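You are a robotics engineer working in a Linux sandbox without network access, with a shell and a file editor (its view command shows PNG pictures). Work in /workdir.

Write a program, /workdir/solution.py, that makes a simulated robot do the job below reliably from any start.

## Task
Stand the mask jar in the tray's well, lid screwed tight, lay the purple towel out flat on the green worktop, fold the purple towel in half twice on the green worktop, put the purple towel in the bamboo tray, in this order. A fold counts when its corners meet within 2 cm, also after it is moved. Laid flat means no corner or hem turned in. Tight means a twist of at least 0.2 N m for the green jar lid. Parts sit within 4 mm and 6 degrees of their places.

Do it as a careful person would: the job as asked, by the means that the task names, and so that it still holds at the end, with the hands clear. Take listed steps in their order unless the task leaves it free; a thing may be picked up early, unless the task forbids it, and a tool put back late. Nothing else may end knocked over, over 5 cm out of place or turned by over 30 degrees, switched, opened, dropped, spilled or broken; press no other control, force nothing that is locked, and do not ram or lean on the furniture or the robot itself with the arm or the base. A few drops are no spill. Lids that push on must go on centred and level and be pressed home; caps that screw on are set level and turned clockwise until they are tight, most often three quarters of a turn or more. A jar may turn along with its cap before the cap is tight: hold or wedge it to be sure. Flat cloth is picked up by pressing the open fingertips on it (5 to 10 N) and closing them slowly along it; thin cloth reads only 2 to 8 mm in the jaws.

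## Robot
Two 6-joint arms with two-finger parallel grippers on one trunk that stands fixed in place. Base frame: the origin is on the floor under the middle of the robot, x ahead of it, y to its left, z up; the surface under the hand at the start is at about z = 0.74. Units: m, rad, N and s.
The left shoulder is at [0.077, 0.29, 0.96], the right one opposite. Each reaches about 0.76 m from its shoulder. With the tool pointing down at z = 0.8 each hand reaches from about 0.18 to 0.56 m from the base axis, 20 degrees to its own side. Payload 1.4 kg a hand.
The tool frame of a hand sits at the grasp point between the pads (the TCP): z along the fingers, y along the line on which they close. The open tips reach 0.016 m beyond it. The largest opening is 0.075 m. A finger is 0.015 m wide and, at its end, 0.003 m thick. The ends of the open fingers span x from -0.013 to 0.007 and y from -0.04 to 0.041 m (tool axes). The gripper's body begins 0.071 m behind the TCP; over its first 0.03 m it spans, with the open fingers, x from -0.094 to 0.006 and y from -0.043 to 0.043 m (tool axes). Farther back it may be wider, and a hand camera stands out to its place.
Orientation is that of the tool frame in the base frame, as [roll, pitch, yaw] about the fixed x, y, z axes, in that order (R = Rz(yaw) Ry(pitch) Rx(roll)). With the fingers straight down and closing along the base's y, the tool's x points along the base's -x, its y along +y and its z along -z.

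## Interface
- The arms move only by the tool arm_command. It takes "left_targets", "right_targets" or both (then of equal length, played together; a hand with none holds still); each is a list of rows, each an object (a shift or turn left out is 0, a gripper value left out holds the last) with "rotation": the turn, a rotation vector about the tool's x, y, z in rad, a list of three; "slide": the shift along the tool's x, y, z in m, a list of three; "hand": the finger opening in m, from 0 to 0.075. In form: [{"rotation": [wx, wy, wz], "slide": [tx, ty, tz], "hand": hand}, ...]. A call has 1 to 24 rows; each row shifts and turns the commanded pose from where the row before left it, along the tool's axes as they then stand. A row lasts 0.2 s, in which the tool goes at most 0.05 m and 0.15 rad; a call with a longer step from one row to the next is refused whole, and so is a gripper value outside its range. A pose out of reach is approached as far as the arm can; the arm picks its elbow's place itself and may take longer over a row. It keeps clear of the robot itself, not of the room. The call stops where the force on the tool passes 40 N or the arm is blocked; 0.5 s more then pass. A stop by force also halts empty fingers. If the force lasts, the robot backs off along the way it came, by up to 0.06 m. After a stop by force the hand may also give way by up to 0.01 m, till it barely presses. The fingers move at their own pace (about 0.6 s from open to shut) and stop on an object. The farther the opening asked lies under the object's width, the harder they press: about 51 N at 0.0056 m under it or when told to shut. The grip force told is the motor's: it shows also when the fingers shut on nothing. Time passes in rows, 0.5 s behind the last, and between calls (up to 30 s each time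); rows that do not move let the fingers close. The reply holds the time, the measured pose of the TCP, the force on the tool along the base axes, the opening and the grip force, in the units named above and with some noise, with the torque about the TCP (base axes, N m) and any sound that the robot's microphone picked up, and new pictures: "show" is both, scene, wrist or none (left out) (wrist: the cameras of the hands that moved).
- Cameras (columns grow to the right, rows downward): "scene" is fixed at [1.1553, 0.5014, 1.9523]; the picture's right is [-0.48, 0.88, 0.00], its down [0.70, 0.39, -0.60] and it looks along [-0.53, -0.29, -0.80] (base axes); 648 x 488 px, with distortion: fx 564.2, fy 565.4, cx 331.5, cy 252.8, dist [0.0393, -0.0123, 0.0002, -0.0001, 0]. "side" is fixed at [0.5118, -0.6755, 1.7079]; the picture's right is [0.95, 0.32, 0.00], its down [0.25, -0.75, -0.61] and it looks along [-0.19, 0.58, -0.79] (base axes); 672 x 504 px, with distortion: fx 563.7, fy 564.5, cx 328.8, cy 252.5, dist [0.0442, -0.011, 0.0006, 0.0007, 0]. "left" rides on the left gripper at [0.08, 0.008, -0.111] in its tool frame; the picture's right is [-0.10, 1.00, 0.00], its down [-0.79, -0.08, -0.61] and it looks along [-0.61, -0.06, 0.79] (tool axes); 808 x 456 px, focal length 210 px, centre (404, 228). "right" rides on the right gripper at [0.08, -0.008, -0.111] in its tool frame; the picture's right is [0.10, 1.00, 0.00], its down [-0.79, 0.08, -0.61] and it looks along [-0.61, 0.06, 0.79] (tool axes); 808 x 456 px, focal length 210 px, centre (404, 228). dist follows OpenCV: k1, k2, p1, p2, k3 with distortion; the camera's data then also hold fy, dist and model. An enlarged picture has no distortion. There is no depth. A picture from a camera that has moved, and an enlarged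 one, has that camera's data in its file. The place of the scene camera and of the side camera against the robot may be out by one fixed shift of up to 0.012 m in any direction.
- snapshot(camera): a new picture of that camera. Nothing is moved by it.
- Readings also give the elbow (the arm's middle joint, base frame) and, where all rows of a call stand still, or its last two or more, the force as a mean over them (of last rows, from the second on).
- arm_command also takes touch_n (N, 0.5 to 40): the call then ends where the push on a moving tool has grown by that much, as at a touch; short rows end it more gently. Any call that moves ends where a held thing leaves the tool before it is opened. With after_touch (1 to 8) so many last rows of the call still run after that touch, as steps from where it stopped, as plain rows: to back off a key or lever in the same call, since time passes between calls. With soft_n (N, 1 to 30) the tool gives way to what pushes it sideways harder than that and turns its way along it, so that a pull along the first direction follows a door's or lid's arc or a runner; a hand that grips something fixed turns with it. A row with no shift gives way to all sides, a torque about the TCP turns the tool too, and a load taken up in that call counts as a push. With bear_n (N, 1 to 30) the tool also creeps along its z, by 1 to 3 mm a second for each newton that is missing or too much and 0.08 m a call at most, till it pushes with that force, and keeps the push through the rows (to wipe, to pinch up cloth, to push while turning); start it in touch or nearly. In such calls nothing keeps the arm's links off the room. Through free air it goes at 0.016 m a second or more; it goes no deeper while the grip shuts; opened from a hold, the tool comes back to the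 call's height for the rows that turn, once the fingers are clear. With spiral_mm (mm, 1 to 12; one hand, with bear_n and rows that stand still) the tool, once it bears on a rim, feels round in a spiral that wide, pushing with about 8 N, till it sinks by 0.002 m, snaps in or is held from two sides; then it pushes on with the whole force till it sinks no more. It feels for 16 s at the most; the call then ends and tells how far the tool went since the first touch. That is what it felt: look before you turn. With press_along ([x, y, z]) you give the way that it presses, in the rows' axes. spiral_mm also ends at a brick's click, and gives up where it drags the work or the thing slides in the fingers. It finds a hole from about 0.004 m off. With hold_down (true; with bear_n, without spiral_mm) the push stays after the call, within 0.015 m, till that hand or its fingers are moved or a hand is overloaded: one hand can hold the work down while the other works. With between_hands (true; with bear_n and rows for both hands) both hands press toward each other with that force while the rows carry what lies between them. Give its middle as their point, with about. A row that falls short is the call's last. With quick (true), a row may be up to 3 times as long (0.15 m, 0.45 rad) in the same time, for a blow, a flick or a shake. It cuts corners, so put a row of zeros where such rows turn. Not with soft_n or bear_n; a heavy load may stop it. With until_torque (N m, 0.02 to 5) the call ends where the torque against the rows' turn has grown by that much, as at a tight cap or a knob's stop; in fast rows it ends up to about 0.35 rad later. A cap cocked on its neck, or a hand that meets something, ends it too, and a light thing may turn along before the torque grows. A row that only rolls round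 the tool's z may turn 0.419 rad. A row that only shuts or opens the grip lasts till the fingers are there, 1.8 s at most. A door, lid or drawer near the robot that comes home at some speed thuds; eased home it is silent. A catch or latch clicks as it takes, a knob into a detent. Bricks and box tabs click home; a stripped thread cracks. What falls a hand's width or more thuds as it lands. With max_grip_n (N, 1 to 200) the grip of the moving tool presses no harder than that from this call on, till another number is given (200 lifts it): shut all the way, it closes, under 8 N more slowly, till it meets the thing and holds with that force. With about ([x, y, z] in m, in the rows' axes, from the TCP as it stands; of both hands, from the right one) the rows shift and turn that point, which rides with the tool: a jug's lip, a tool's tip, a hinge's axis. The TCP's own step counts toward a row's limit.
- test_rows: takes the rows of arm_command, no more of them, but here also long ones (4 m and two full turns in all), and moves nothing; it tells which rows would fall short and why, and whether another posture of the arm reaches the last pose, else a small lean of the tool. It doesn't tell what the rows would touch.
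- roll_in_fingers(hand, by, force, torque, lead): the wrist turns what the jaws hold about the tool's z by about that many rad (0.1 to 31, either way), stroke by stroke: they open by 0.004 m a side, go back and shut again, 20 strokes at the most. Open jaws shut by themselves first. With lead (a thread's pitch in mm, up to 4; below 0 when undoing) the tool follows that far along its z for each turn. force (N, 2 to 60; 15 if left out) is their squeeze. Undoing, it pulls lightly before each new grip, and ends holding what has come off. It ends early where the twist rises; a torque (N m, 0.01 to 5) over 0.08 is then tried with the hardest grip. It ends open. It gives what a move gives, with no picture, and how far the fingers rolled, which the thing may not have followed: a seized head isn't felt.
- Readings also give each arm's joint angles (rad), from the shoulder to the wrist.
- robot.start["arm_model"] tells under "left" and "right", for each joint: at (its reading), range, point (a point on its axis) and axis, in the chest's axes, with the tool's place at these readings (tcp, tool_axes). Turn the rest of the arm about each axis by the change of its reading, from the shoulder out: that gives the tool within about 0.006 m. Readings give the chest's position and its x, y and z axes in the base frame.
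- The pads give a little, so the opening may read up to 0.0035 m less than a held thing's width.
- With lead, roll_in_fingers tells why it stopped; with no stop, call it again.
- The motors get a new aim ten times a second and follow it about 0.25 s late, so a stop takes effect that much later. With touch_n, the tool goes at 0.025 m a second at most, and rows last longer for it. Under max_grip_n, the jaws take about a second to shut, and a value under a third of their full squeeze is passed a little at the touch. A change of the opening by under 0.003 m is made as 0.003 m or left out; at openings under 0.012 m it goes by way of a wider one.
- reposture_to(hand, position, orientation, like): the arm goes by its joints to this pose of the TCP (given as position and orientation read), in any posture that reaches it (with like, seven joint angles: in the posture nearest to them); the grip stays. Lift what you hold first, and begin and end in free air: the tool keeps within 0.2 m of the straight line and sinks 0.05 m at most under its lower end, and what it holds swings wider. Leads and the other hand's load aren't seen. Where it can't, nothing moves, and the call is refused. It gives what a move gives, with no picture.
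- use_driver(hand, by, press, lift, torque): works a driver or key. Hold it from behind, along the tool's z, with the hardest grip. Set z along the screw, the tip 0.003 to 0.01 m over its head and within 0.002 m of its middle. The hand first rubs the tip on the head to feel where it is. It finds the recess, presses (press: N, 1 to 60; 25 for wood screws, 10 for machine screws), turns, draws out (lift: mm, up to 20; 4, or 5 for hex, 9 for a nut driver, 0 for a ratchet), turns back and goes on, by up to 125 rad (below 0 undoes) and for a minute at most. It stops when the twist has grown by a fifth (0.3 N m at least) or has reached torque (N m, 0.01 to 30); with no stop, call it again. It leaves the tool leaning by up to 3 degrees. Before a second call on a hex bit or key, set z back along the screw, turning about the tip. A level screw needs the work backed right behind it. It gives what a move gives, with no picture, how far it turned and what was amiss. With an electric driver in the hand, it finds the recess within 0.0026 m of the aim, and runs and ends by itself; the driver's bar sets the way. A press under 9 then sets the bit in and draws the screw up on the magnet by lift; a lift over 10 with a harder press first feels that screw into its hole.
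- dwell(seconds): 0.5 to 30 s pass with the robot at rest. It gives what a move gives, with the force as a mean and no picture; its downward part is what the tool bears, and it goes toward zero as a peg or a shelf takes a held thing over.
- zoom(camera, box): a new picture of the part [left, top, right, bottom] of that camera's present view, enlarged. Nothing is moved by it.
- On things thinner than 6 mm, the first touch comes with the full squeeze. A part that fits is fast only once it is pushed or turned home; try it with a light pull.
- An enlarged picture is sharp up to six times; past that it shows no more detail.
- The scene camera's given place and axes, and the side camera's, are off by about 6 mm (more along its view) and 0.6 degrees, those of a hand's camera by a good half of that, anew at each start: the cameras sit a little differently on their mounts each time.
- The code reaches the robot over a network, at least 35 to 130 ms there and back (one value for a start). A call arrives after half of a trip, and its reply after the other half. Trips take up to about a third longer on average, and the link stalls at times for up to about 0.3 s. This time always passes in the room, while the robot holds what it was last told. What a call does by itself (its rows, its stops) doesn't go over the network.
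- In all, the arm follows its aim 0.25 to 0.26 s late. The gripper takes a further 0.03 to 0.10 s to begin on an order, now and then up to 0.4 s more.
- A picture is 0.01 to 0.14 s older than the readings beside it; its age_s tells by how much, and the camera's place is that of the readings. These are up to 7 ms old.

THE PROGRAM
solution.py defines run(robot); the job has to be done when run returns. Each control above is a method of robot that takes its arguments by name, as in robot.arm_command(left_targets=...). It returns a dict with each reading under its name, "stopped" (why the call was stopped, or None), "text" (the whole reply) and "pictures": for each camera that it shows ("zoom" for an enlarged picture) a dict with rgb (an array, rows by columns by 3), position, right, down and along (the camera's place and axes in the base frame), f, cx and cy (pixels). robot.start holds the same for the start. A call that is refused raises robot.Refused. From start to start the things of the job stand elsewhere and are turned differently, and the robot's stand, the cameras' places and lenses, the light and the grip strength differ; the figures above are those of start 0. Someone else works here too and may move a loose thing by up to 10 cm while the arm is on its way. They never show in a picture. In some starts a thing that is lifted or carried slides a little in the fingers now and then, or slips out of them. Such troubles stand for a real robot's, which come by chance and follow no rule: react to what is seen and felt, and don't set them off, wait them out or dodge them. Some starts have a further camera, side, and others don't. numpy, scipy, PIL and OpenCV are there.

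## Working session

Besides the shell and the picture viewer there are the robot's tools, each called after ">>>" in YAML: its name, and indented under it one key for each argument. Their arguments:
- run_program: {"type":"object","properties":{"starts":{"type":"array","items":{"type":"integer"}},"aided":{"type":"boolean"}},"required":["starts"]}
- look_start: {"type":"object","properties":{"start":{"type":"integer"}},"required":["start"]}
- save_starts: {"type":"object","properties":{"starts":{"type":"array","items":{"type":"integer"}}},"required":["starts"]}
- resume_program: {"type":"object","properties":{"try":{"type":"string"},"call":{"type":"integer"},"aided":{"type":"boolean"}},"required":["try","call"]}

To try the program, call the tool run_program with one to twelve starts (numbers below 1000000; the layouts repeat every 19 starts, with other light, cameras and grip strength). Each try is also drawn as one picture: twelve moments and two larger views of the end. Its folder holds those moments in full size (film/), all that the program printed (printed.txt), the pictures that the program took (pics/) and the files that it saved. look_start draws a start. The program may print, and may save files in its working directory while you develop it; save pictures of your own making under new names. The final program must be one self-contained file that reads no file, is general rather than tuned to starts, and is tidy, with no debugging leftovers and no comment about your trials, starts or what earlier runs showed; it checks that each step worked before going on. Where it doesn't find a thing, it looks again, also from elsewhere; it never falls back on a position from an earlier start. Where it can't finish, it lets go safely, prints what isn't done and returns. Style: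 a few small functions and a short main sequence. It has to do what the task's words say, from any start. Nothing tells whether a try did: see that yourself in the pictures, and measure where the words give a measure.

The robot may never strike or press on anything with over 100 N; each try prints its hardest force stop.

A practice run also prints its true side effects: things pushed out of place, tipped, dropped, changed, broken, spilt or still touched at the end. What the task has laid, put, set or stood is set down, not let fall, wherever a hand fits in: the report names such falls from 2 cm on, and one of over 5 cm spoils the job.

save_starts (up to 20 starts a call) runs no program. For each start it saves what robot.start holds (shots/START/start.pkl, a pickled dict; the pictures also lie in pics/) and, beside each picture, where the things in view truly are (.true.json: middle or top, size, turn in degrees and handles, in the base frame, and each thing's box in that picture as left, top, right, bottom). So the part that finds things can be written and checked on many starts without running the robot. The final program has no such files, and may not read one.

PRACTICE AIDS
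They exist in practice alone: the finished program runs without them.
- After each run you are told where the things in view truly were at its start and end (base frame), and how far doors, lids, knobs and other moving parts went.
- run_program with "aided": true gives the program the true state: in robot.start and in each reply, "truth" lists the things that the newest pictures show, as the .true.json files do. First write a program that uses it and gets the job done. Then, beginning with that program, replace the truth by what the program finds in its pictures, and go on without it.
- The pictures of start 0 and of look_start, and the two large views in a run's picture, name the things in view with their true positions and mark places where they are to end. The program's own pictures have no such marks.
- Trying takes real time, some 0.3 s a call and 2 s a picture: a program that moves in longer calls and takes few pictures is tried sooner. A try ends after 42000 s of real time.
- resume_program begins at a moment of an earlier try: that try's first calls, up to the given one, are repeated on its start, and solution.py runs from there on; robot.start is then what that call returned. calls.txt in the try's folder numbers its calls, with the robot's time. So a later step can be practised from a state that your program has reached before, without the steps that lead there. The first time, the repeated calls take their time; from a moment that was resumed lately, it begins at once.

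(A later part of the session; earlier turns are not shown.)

View /tmp/m_scene_0.png

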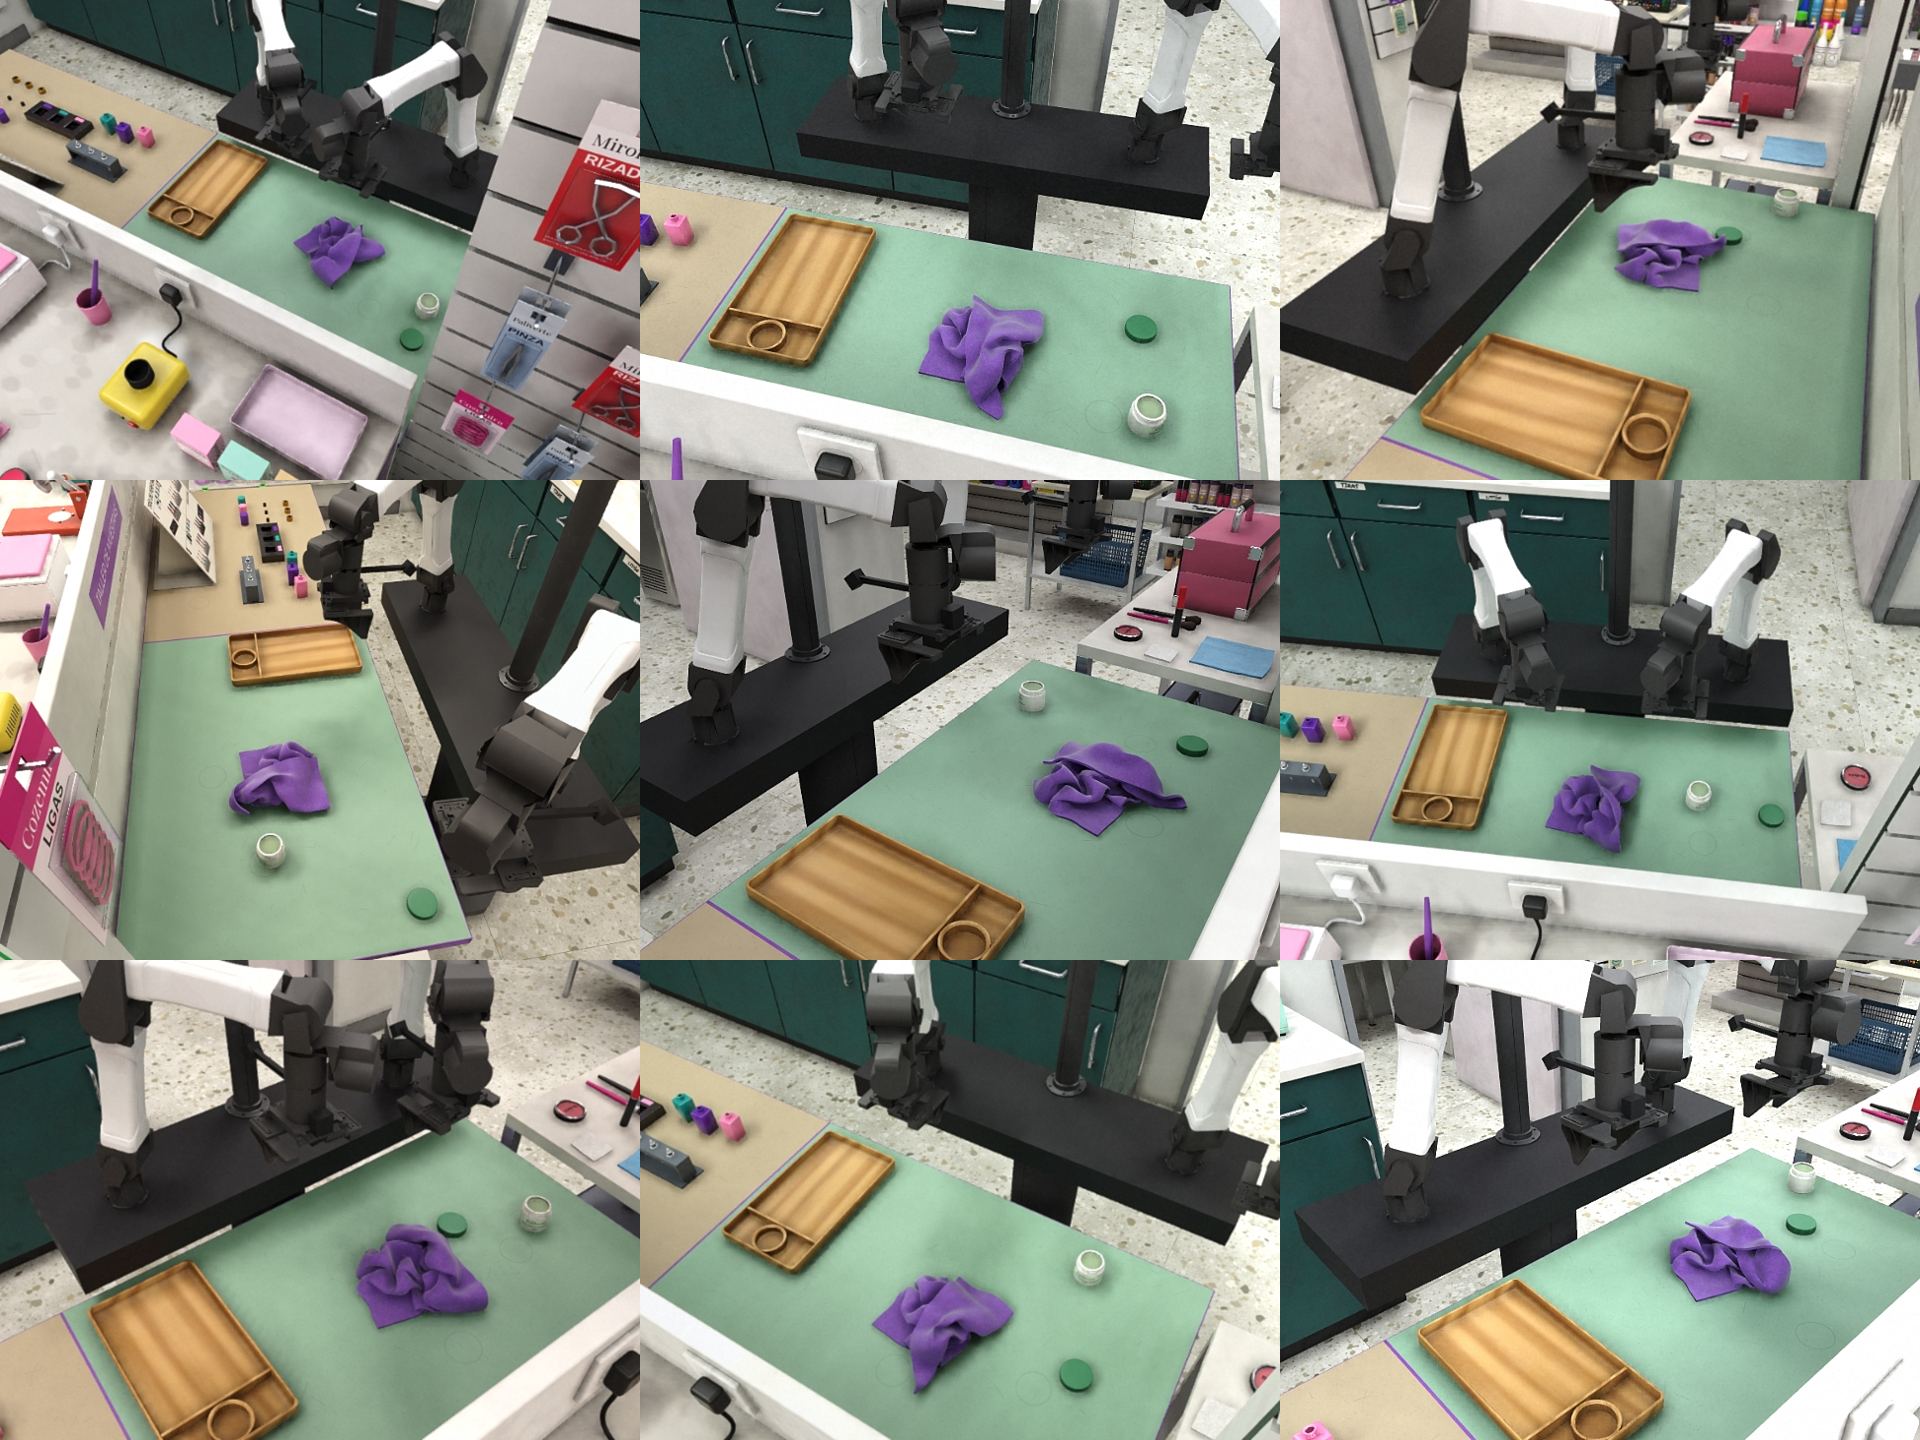

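View /tmp/m_scene_1.png

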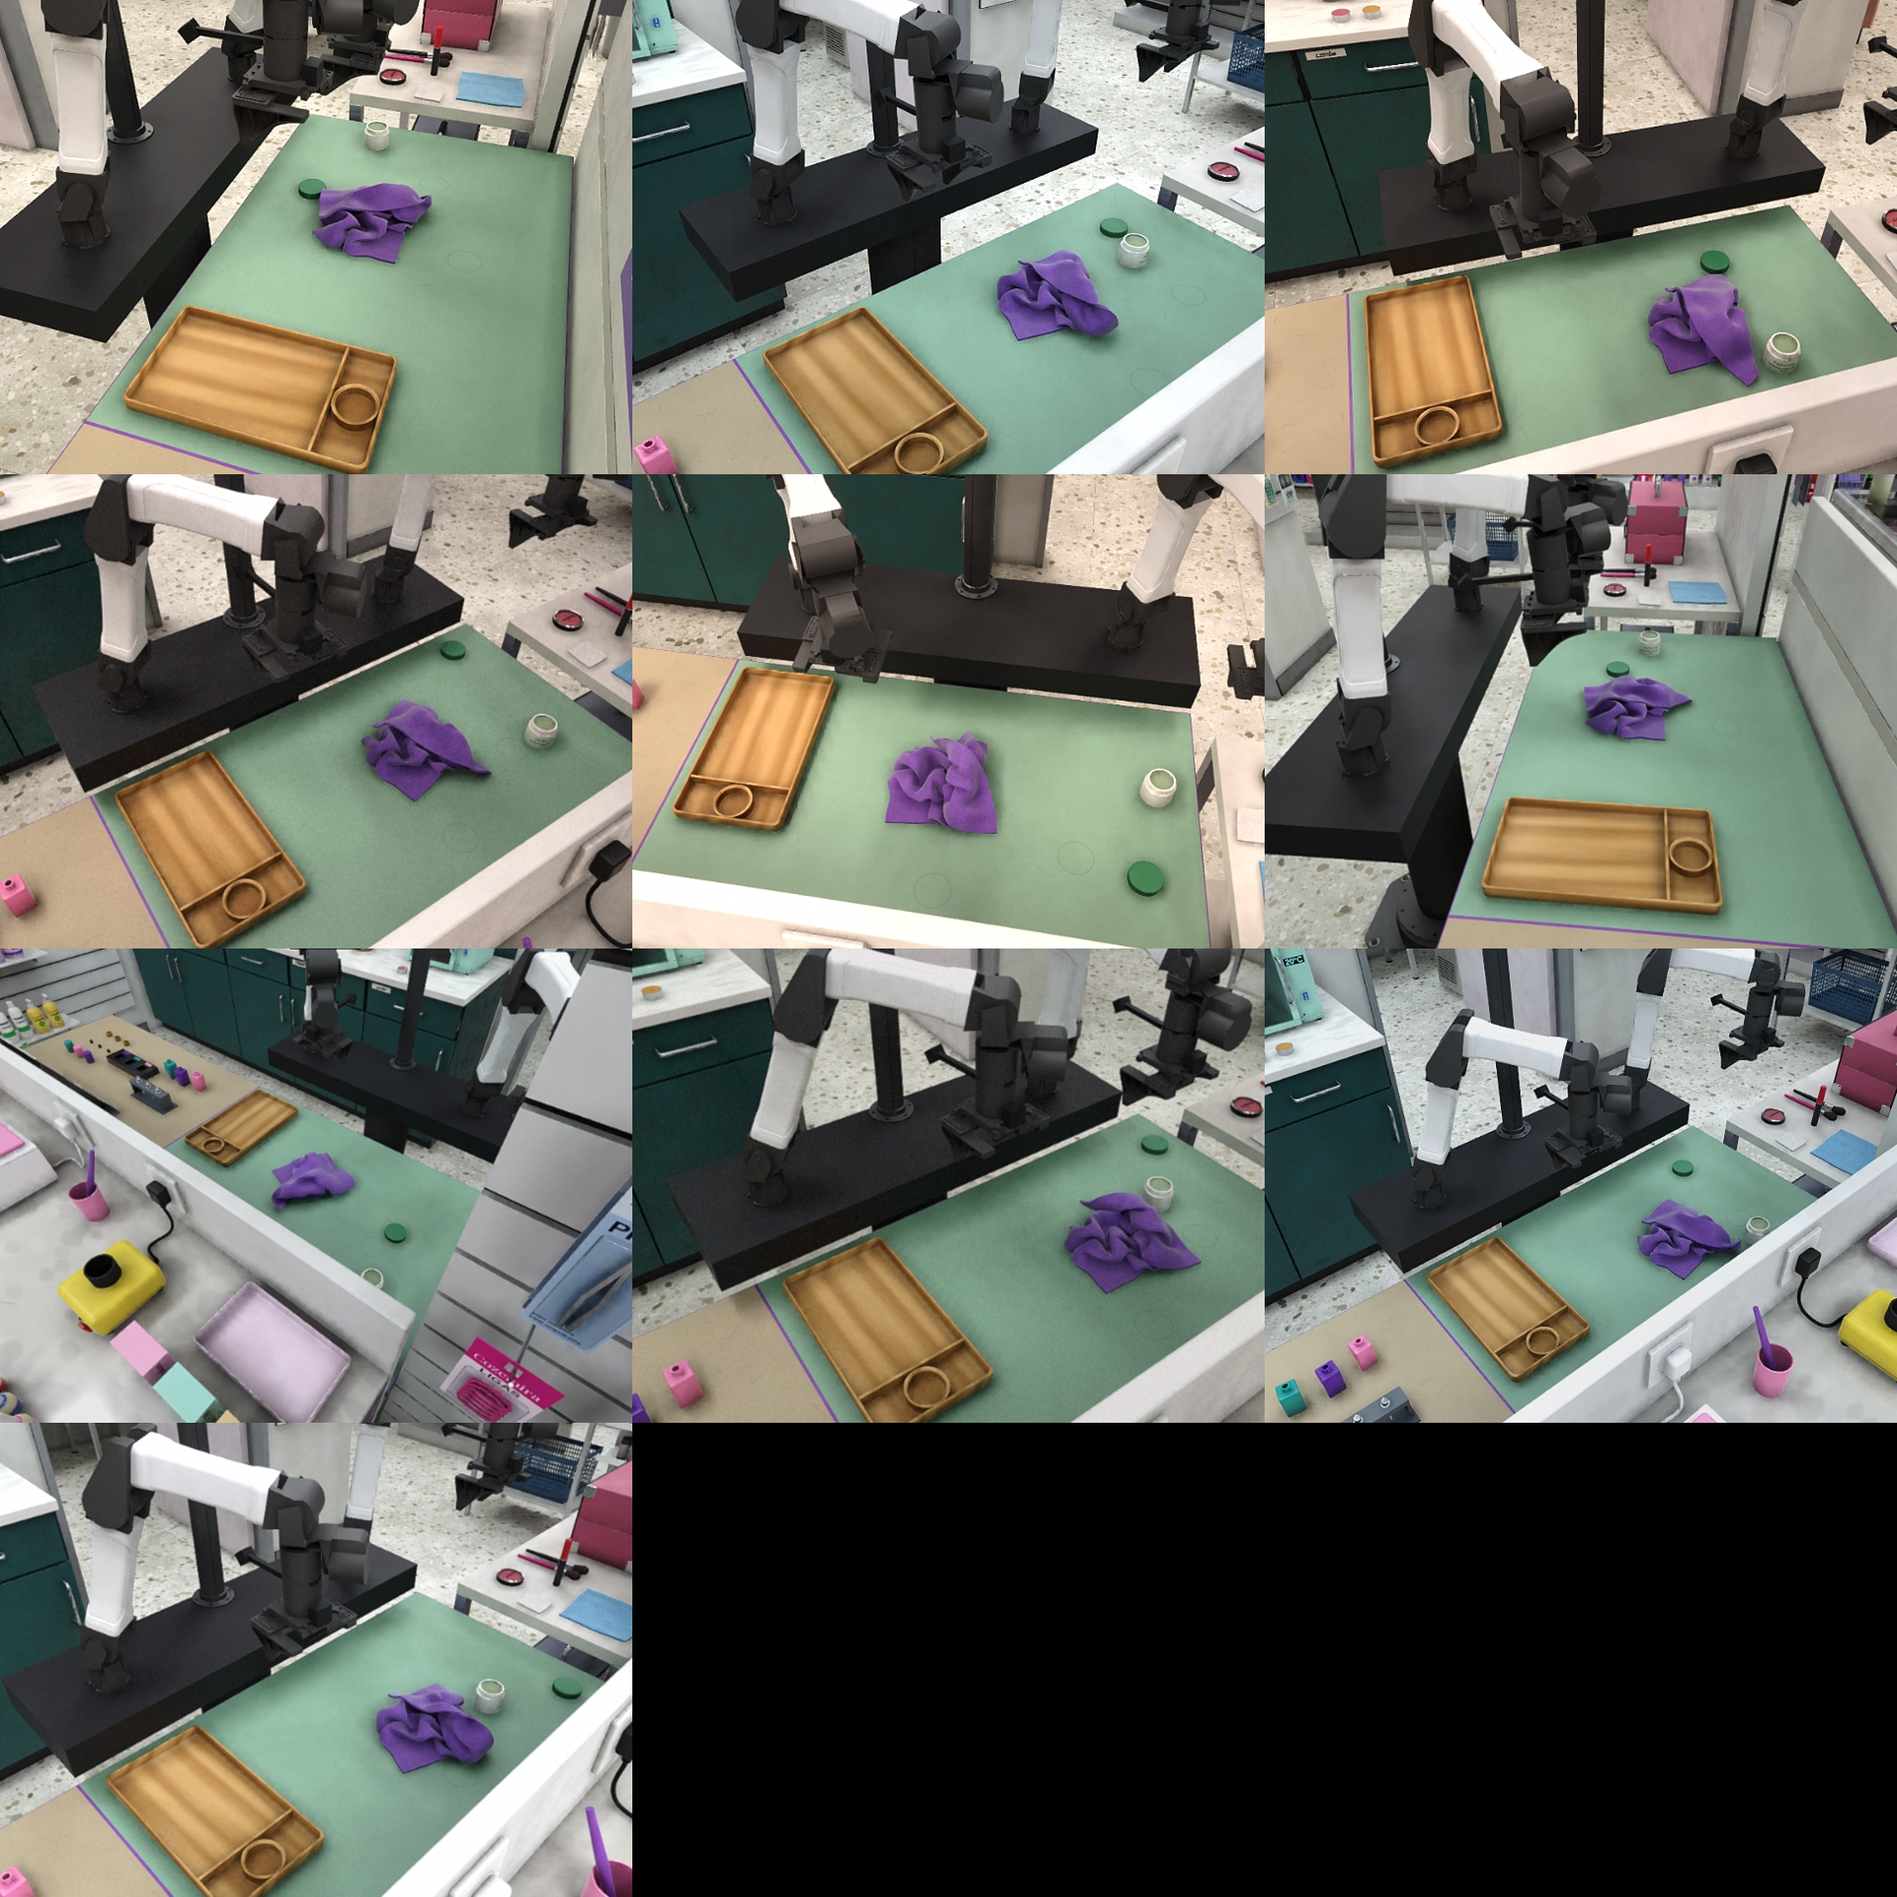

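```bash
mkdir -p /workdir/dev; cd /workdir/dev; cat > util.py <<'EOF'
import json,pickle,numpy as np,cv2
def load(i): return pickle.load(open(f'/workdir/shots/{i}/start.pkl','rb'))
def truth(i):
    d={}
    for c in ['scene','side','left','right']:
        try: t=json.load(open(f'/workdir/shots/{i}/pics/000_{c}.true.json'))
        except FileNotFoundError: continue
        for k in t['things']: d.setdefault(k['name'],k)
    return d
def proj(p,X):
    X=np.atleast_2d(np.asarray(X,float))-np.asarray(p['position'])
    x=X@np.asarray(p['right']);y=X@np.asarray(p['down']);z=X@np.asarray(p['along'])
    x=x/z;y=y/z
    if 'dist' in p:
        k1,k2,p1,p2,k3=p['dist'];r=x*x+y*y;s=1+k1*r+k2*r*r+k3*r**3
        x,y=x*s+2*p1*x*y+p2*(r+2*x*x),y*s+p1*(r+2*y*y)+2*p2*x*y
    u=np.c_[p['cx']+p['f']*x,p['cy']+p.get('fy',p['f'])*y]
    u[z<0.01]=np.nan
    return u
def montage(ims,cols,path,size=None):
    if size: ims=[cv2.resize(i,size,interpolation=cv2.INTER_AREA) for i in ims]
    H=max(i.shape[0] for i in ims);W=max(i.shape[1] for i in ims)
    rows=(len(ims)+cols-1)//cols
    m=np.zeros((H*rows,W*cols,3),np.uint8)
    for j,i in enumerate(ims):
        if i.ndim==2: i=np.dstack([i]*3)
        m[(j//cols)*H:(j//cols)*H+i.shape[0],(j%cols)*W:(j%cols)*W+i.shape[1]]=i
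    cv2.imwrite(path,m[:,:,::-1])
EOF
cat > ov.py <<'EOF'
from util import *
ims=[]
for i in [1,2,3,5]:
    s=load(i);t=truth(i)
    for c in ['left','right']:
        p=s['pictures'][c];im=p['rgb'].copy()
        def draw(X):
            for u in proj(p,X):
                if np.isfinite(u).all() and abs(u).max()<3000: cv2.circle(im,(int(round(u[0])),int(round(u[1]))),1,(255,0,0),-1)
        def rect(c,a,b,z):
            l=np.linspace(-1,1,40)
            for e in (-1,1):
                draw(np.c_[c[0]+a/2*l,c[1]+e*b/2+0*l,z+0*l]);draw(np.c_[c[0]+e*a/2+0*l,c[1]+b/2*l,z+0*l])
        rect(t['bamboo tray']['centre'],.344,.19,.766);rect(t['green worktop']['top'],.61,.915,.74)
        a=np.linspace(0,6.28,20)
        for n,r,z in(('mask jar',.024,.788),('green jar lid',.028,.754)):
            cc=t[n]['centre'];draw(np.c_[cc[0]+r*np.cos(a),cc[1]+r*np.sin(a),z+0*a])
        ims.append(im)
montage(ims,2,'/tmp/a.png')
EOF
python3 ov.py
```

```text
(no output)
```

View /tmp/a.png

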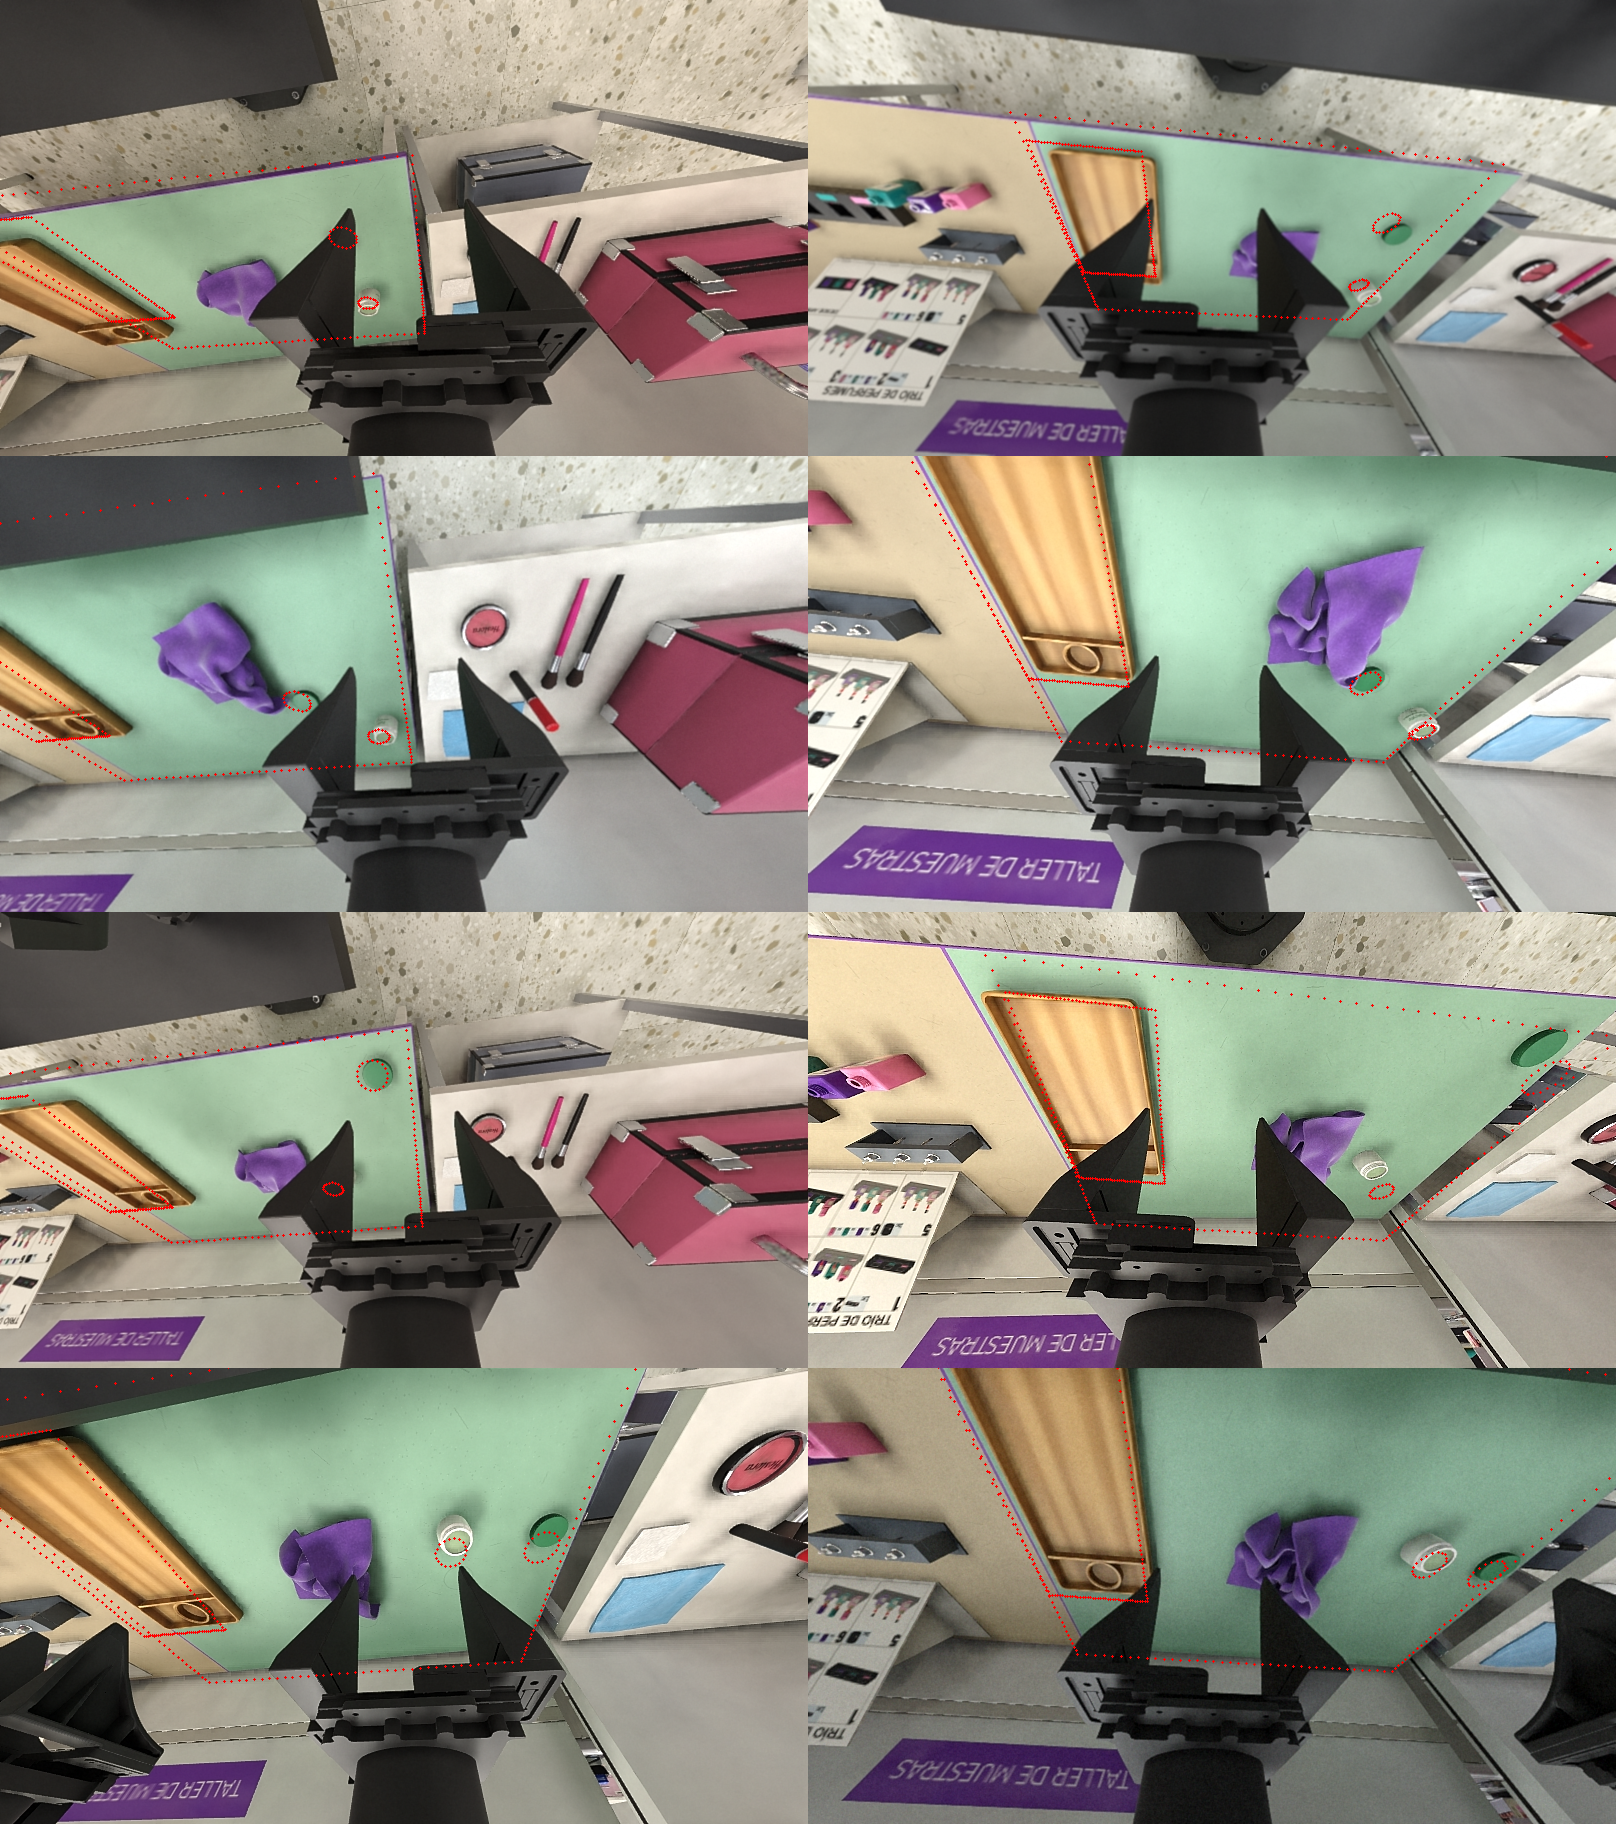

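```bash
cd /workdir; cat > dev/exp1.py <<'EOF'
import pickle, time, numpy as np
from scipy.spatial.transform import Rotation as Rot
DOWN=np.diag([-1.,1,-1])
def ori(yaw=0,pitch=0,roll=0):
    return Rot.from_euler('z',yaw).as_matrix()@Rot.from_euler('y',-pitch).as_matrix()@Rot.from_euler('x',roll).as_matrix()@DOWN
LOG=[]
def run(robot):
    cmd={}
    for h in('left','right'):
        cmd[h]=(np.array(robot.start[h+'_position']),Rot.from_euler('xyz',robot.start[h+'_orientation']).as_matrix())
    def rows(h,p,R,n):
        p0,R0=cmd[h];w=Rot.from_matrix(R0.T@R).as_rotvec();out=[]
        for i in range(n):
            Ri=R0@Rot.from_rotvec(w*i/n).as_matrix()
            out.append(dict(slide=(Ri.T@(p-p0)/n).tolist(),rotation=(w/n).tolist()))
        cmd[h]=(np.array(p,float),R)
        return out
    def go(goals,show='wrist'):
        n=1
        for h,(p,R) in goals.items():
            n=max(n,int(np.ceil(np.linalg.norm(np.array(p)-cmd[h][0])/0.03)),int(np.ceil(Rot.from_matrix(cmd[h][1].T@R).magnitude()/0.12)))
        t=time.time()
        r=robot.arm_command(**{h+'_targets':rows(h,np.array(p),R,n)+[{}]*2 for h,(p,R) in goals.items()},**({'show':show} if show else {}))
        LOG.append((dict(cmd),r))
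        s='t %.1f real %.1f'%(r['t'],time.time()-t)
        for h in goals:
            R=Rot.from_euler('xyz',r[h+'_orientation']).as_matrix()
            s+=' %s dp %s dr %s F %s'%(h[0],np.round((np.array(r[h+'_position'])-cmd[h][0])*1000,1),np.round(Rot.from_matrix(R@cmd[h][1].T).as_rotvec(degrees=True),1),r[h+'_wrist_force'])
        print(s,r['stopped'])
        return r
    LOG.append((dict(cmd),robot.start))
    r=go({h:cmd[h] for h in cmd},None); print(r['text'])
    seq=[(.25,.25,.97,0,0),(.35,.25,.97,0,0),(.45,.25,.97,0,0),(.35,.25,.97,0,0),(.35,.35,.97,0,0),(.35,.25,.97,0,0),(.35,.15,.97,0,0),(.35,.25,.97,0,0),(.35,.25,.87,0,0),(.35,.25,.97,0,0),
         (.35,.25,.97,.5,0),(.35,.25,.97,0,0),(.35,.25,.97,-.5,0),(.35,.25,.97,0,0),(.35,.25,.97,0,.4),(.35,.25,.97,0,0),(.5,.25,.9,0,0),(.55,.25,.9,0,.4),(.4,.2,.9,-1.2,0),(.4,.25,.9,1.,0),(.25,.25,.87,0,0)]
    for x,y,z,yaw,pitch in seq:
        r=go({'left':((x,y,z),ori(yaw,pitch)),'right':((x,-y,z),ori(-yaw,pitch))})
    print(r['text'])
    pickle.dump(LOG,open('log.pkl','wb'))
EOF
cp dev/exp1.py solution.py
```

```text
(no output)
```

>>> run_program:
  starts: [3]
  aided: true

```text
start 3: the program ran to its end; ended at 48 s after 22 calls; force stops 0; side effects: none; picture: runs/002_start3/film.png
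truly, at the start (base frame, m): mask jar middle [0.559, 0.282, 0.764], turned 117.0 degrees; green jar lid middle [0.297, 0.427, 0.747], turned 39.0 degrees; purple towel middle [0.525, 0.118, 0.764], its own corners [[0.438, 0.046, 0.743], [0.606, 0.015, 0.743], [0.593, 0.191, 0.762], [0.436, 0.079, 0.773]], 26% lying open; green worktop top [0.535, 0.038, 0.74], turned -90.0 degrees; tray top [0.401, -0.298, 0.745], turned -90.0 degrees; compact lid middle [0.405, 0.62, 0.814], turned to -0.0 degrees (shut 0.0, open 115.0); blush compact middle [0.405, 0.62, 0.805], turned -90.0 degrees; bamboo tray middle [0.437, -0.298, 0.753], turned -90.0 degrees; tester wipe middle [0.504, 0.567, 0.804], its own corners [[0.473, 0.6, 0.803], [0.475, 0.54, 0.803], [0.535, 0.534, 0.803], [0.533, 0.594, 0.803]], 100% lying open; stray mascara middle [0.495, 0.68, 0.86], turned 0.0 degrees; tester brush middle [0.438, 0.737, 0.808], turned 86.0 degrees; tester brush middle [0.438, 0.777, 0.808], turned 86.0 degrees
truly, at the end (base frame, m): mask jar middle [0.559, 0.282, 0.764], turned 117.0 degrees; green jar lid middle [0.297, 0.427, 0.747], turned 39.0 degrees; purple towel middle [0.525, 0.118, 0.764], its own corners [[0.438, 0.046, 0.743], [0.606, 0.015, 0.743], [0.593, 0.191, 0.762], [0.436, 0.079, 0.773]], 26% lying open; green worktop top [0.535, 0.038, 0.74], turned -90.0 degrees; tray top [0.401, -0.298, 0.745], turned -90.0 degrees; bamboo tray middle [0.437, -0.298, 0.753], turned -90.0 degrees; pink scent flask middle [0.375, -0.583, 0.774], turned -85.0 degrees; compact lid middle [0.405, 0.62, 0.814], turned to -0.0 degrees (shut 0.0, open 115.0); blush compact middle [0.405, 0.62, 0.805], turned -90.0 degrees; tester wipe middle [0.504, 0.567, 0.804], its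 own corners [[0.473, 0.6, 0.803], [0.475, 0.54, 0.803], [0.535, 0.534, 0.803], [0.533, 0.594, 0.803]], 100% lying open; purple scent flask middle [0.391, -0.653, 0.774], turned -87.0 degrees
truly, parts that move: compact lid turns from 0 (shut) to 115 (open) degrees: -0 at the start, -0 to -0 on the way, -0 at the end
 None
t 22.7 real 1.5 l dp [ 0.5 -0.1 -0.6] dr [-0.   0.2 -0.5] F [1.6, -0.3, 0.4] r dp [ 0.9  0.4 -1.3] dr [-0.2  0.3  0.4] F [2.4, 0.7, 0.6] None
t 24.8 real 1.6 l dp [-1.7  1.2 -0.1] dr [-0.  -0.1  0.5] F [-1.4, -0.3, -0.7] r dp [-0.9 -0.8  0.9] dr [ 0.1 -0.1 -0.6] F [-0.6, -0.1, 0.2] None
t 26.8 real 1.9 l dp [ 0.3  0.6 -0.1] dr [-0.1 -0.1  0.7] F [1.7, 0.2, -0.2] r dp [ 0.3 -1.   0.4] dr [-0.  -0.1 -0.4] F [1.8, -0.4, 1.3] None
t 29.1 real 1.7 l dp [-0.1 -0.6  0. ] dr [-0.1 -0.2 -0.4] F [-0.9, -0.6, -1.0] r dp [-0.5  0.3  0.1] dr [-0.2  0.1  0.4] F [1.4, 0.5, 0.4] None
t 30.9 real 1.9 l dp [ 0.1 -0.3 -1. ] dr [-0.2  0.6 -0.2] F [2.2, -0.5, 1.0] r dp [ 0.9 -0.1  0.7] dr [0.4 0.1 0.2] F [2.3, -0.4, 1.1] None
t 32.7 real 1.5 l dp [-0.8  0.7 -0.4] dr [ 0.1 -0.3  0.1] F [-2.4, -0.2, -1.5] r dp [-0.7 -0.6 -0.1] dr [-0.3 -0.3 -0. ] F [-1.7, 0.6, -0.3] None
t 35.0 real 1.8 l dp [ 1.4 -1.3  1.1] dr [ 0.2 -0.6  0.1] F [-2.9, 0.4, -1.1] r dp [-0.6 -0.6 -0.1] dr [-0.5 -0.3 -0.1] F [-3.5, -0.3, -1.0] None
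t 36.8 real 1.7 l dp [-0.7 -1.5 -3.5] dr [-0.2  0.7  0.2] F [3.2, -0.4, 0.6] r dp [ 0.2 -0.2 -3.2] dr [0.5 0.4 0.2] F [3.1, -0.2, -0.4] None
t 40.1 real 2.4 l dp [ 0.3  0.7 -2.1] dr [-0.2  0.1  0.5] F [0.7, 0.0, -0.8] r dp [ 0.9 -1.2 -2.5] dr [ 0.2  0.1 -0.4] F [2.8, 0.7, 0.1] None
t 44.9 real 3.3 l dp [-1.2 -0.5 -1.6] dr [ 0.1  0.4 -0.4] F [3.2, -0.2, 0.4] r dp [-1.7  0.3 -0.6] dr [-0.1  0.3  0.4] F [-0.9, -0.1, -0.8] None
t 47.8 real 2.4 l dp [-1.6  0.9  0. ] dr [0.1 0.3 0.4] F [1.6, 0.3, 0.0] r dp [1.  0.2 0.3] dr [-0.   0.2 -0.1] F [2.5, -0.3, -0.6] None
t: 47.8
left_position: [0.2484, 0.2509, 0.87]
left_orientation: [3.14, -0.005, -3.134]
left_wrist_force: [1.6, 0.3, 0.0]
left_mean force: [2.67, -0.5, -0.26]
left_wrist_torque: [0.0, 0.01, 0.01]
left_finger_gap: 0.075
left_grip_force: 0.0
left_joint angles: [0.208, -0.023, 0.0, 2.302, 0.867, 1.571, 0.215]
left_elbow: [0.0739, 0.297, 1.224]
right_position: [0.251, -0.2498, 0.8703]
right_orientation: [-3.141, -0.003, 3.14]
right_wrist_force: [2.5, -0.3, -0.6]
right_mean force: [2.58, 0.47, 0.25]
right_wrist_torque: [0.0, -0.01, -0.02]
right_finger_gap: 0.075
right_grip_force: 0.0
right_joint angles: [0.209, -0.016, 0.0, 2.293, 0.867, 1.569, 0.211]
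right_elbow: [0.076, -0.2971, 1.2239]
left joints allow a turn about the tool's z of: [2.443, -1.92]
right joints allow a turn about the tool's z of: [1.92, -2.443]
chest position: [0.0001, -0.0, 0.9602]
chest axes: [[1.0, 0.0, 0.0], [0.0, 1.0, 0.0], [0.0, 0.0, 1.0]]
```

```bash
cd /workdir; ls runs/002_start3 runs/002_start3/pics | head -30; cat runs/002_start3/printed.txt | head -36; head -5 runs/002_start3/calls.txt
```

```text
runs/002_start3:
calls.txt
film
film.png
log.pkl
pics
printed.txt
solution.py

runs/002_start3/pics:
000_left.json
000_left.png
000_right.json
000_right.png
000_scene.json
000_scene.png
000_side.json
000_side.png
002_left.json
002_left.png
002_right.json
002_right.png
003_left.json
003_left.png
003_right.json
003_right.png
005_left.json
005_left.png
005_right.json
005_right.png
t 1.2 real 0.6 l dp [0.1 0.  0. ] dr [ 0.1  0.  -0.1] F [0.4, 0.4, 0.3] r dp [ 0.  -0.1  0. ] dr [0. 0. 0.] F [0.3, -0.2, 0.2] None
t: 1.2
left_position: [0.2413, 0.4862, 1.0195]
left_orientation: [3.124, 0.001, -3.14]
left_wrist_force: [0.4, 0.4, 0.3]
left_mean force: [-0.04, 0.12, 0.02]
left_wrist_torque: [0.0, 0.02, -0.02]
left_finger_gap: 0.075
left_grip_force: 0.0
left_joint angles: [-0.684, 0.077, 0.0, 1.59, 1.464, 1.583, -0.682]
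left_elbow: [0.0907, 0.325, 1.2228]
right_position: [0.3069, -0.1231, 0.9815]
right_orientation: [-3.138, -0.014, -3.135]
right_wrist_force: [0.3, -0.2, 0.2]
right_mean force: [-0.2, 0.37, -0.36]
right_wrist_torque: [0.01, 0.0, -0.03]
right_finger_gap: 0.075
right_grip_force: 0.0
right_joint angles: [0.545, 0.276, 0.0, 1.506, 1.374, 1.567, 0.538]
right_elbow: [0.1391, -0.2522, 1.2141]
left joints allow a turn about the tool's z of: [1.396, -2.967]
right joints allow a turn about the tool's z of: [1.571, -2.793]
chest position: [0.0001, -0.0, 0.9602]
chest axes: [[1.0, 0.0, 0.0], [0.0, 1.0, 0.0], [0.0, 0.0, 1.0]]
t 4.0 real 2.0 l dp [0.3 0.  1.5] dr [-0.3 -0.1 -0.2] F [0.1, 0.4, 1.0] r dp [ 1.9  0.3 -0.2] dr [-0.2  0.1 -0.1] F [1.2, 0.4, 0.5] None
t 5.9 real 1.4 l dp [-0.1 -0.9  0.2] dr [-0.2 -0.3 -0.1] F [-2.7, 0.2, -0.6] r dp [-0.2  1.3  0.1] dr [-0.3 -0.   0. ] F [-4.1, -0.1, -2.3] None
t 7.7 real 1.4 l dp [-1.6 -1.7  2.5] dr [-0.2 -0.3 -0.1] F [-4.4, 0.9, -2.1] r dp [-1.2 -1.   1.3] dr [-0.4  0.1 -0.1] F [-3.3, -0.6, -1.7] None
t 9.6 real 1.4 l dp [-1.   1.1 -0.9] dr [-0.1  0.5 -0.2] F [3.0, -0.4, 0.6] r dp [ 2.5 -0.3  0.7] dr [-0.3  0.2  0.1] F [2.6, 0.1, 1.1] None
t 11.4 real 1.4 l dp [-1.9  0.   0. ] dr [ 0.1 -0.  -0. ] F [-1.9, 0.4, -0.1] r dp [-0.4  0.1  0.6] dr [-0.7  0.1 -0.2] F [-1.7, 0.7, -0.2] None
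t 13.3 real 1.4 l dp [-0.6  0.6  0.9] dr [-0.2 -0.2 -0.2] F [-2.2, -0.2, -1.3] r dp [-1.9 -1.4  0.3] dr [-0.3  0.1  0.2] F [-2.3, -1.0, -0.5] None
t 15.1 real 1.3 l dp [-0.4 -0.6  0.5] dr [-0.5 -0.1 -0.3] F [-1.2, 1.3, -0.6] r dp [-1.3 -1.4 -1.2] dr [0.  0.1 0.3] F [-2.4, -0.9, -1.7] None
t 17.0 real 1.4 l dp [-1.  -2.2  0.1] dr [-0.1  0.4  0. ] F [1.4, -0.7, 1.0] r dp [ 0.4 -1.1 -0.3] dr [-0.4  0.4 -0.2] F [2.1, 0.6, 0.0] None
t 18.8 real 1.6 l dp [ 0.  -1.2  2.4] dr [-0.2 -0.2 -0.1] F [0.2, -0.4, 1.7] r dp [2.1 0.  1.7] dr [-0.3 -0.2 -0.1] F [0.2, -0.1, -0.4] None
t 20.7 real 1.5 l dp [-1.7 -0.6 -4. ] dr [-0.1  0.5 -0.2] F [0.1, 0.1, -0.8] r dp [ 0.1 -0.8 -2.6] dr [-0.3  0.4 -0.1] F [1.6, 0.7, 0.3] None
t 22.7 real 1.5 l dp [ 0.5 -0.1 -0.6] dr [-0.   0.2 -0.5] F [1.6, -0.3, 0.4] r dp [ 0.9  0.4 -1.3] dr [-0.2  0.3  0.4] F [2.4, 0.7, 0.6] None
t 24.8 real 1.6 l dp [-1.7  1.2 -0.1] dr [-0.  -0.1  0.5] F [-1.4, -0.3, -0.7] r dp [-0.9 -0.8  0.9] dr [ 0.1 -0.1 -0.6] F [-0.6, -0.1, 0.2] None
1 1.2 s arm_command
2 4.0 s arm_command
3 5.9 s arm_command
4 7.7 s arm_command
5 9.6 s arm_command
```

```bash
cd /workdir/dev; cat > v1.py <<'EOF'
from util import *
L=pickle.load(open('../runs/002_start3/log.pkl','rb'))
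print(L[3][1].keys()); print(L[3][1]['truth'] if isinstance(L[3][1]['truth'],list) and 0 else type(L[3][1]['truth']))
ims=[L[k][1]['pictures'][h]['rgb'] for k in (3,10,20) for h in ('left','right')]
montage(ims,2,'/tmp/a.png')
print(str(L[3][1]['truth'])[:900])
EOF
python3 v1.py
```

```text
dict_keys(['stopped', 'text', 't', 'left_position', 'left_orientation', 'left_wrist_force', 'left_mean force', 'left_wrist_torque', 'left_finger_gap', 'left_grip_force', 'left_joint angles', 'left_elbow', 'right_position', 'right_orientation', 'right_wrist_force', 'right_mean force', 'right_wrist_torque', 'right_finger_gap', 'right_grip_force', 'right_joint angles', 'right_elbow', "left joints allow a turn about the tool's z of", "right joints allow a turn about the tool's z of", 'chest position', 'chest axes', 'truth', 'pictures'])
<class 'list'>
[{'name': 'mask jar', 'centre': [0.559, 0.282, 0.764], 'size': [0.054, 0.054, 0.048], 'yaw': 117.0, 'tilt': 0, 'foot_top_z': [0.74, 0.788]}, {'name': 'green jar lid', 'centre': [0.297, 0.427, 0.747], 'size': [0.056, 0.056, 0.014], 'yaw': 39.0, 'tilt': 0, 'foot_top_z': [0.74, 0.754]}, {'name': 'purple towel', 'centre': [0.525, 0.118, 0.764], 'corners': [[0.427, 0.201, 0.754], [0.438, 0.046, 0.743], [0.606, 0.015, 0.743], [0.628, 0.176, 0.774]], 'top_z': 0.814, 'own_corners': [[0.438, 0.046, 0.743], [0.606, 0.015, 0.743], [0.593, 0.191, 0.762], [0.436, 0.079, 0.773]], 'lies_open': 0.26}, {'name': 'green worktop', 'top': [0.535, 0.038, 0.74], 'size': [0.915, 0.61], 'yaw': -90.0}, {'name': 'tray', 'top': [0.401, -0.298, 0.745], 'size': [0.18, 0.261], 'yaw': -90.0}, {'name': 'bamboo tray', 'centre': [0.437, -0.298, 0.753], 'size': [0.19, 0.344, 0.026], 'yaw': -90.0, 'tilt': 0, 'foot_top_z': [
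```

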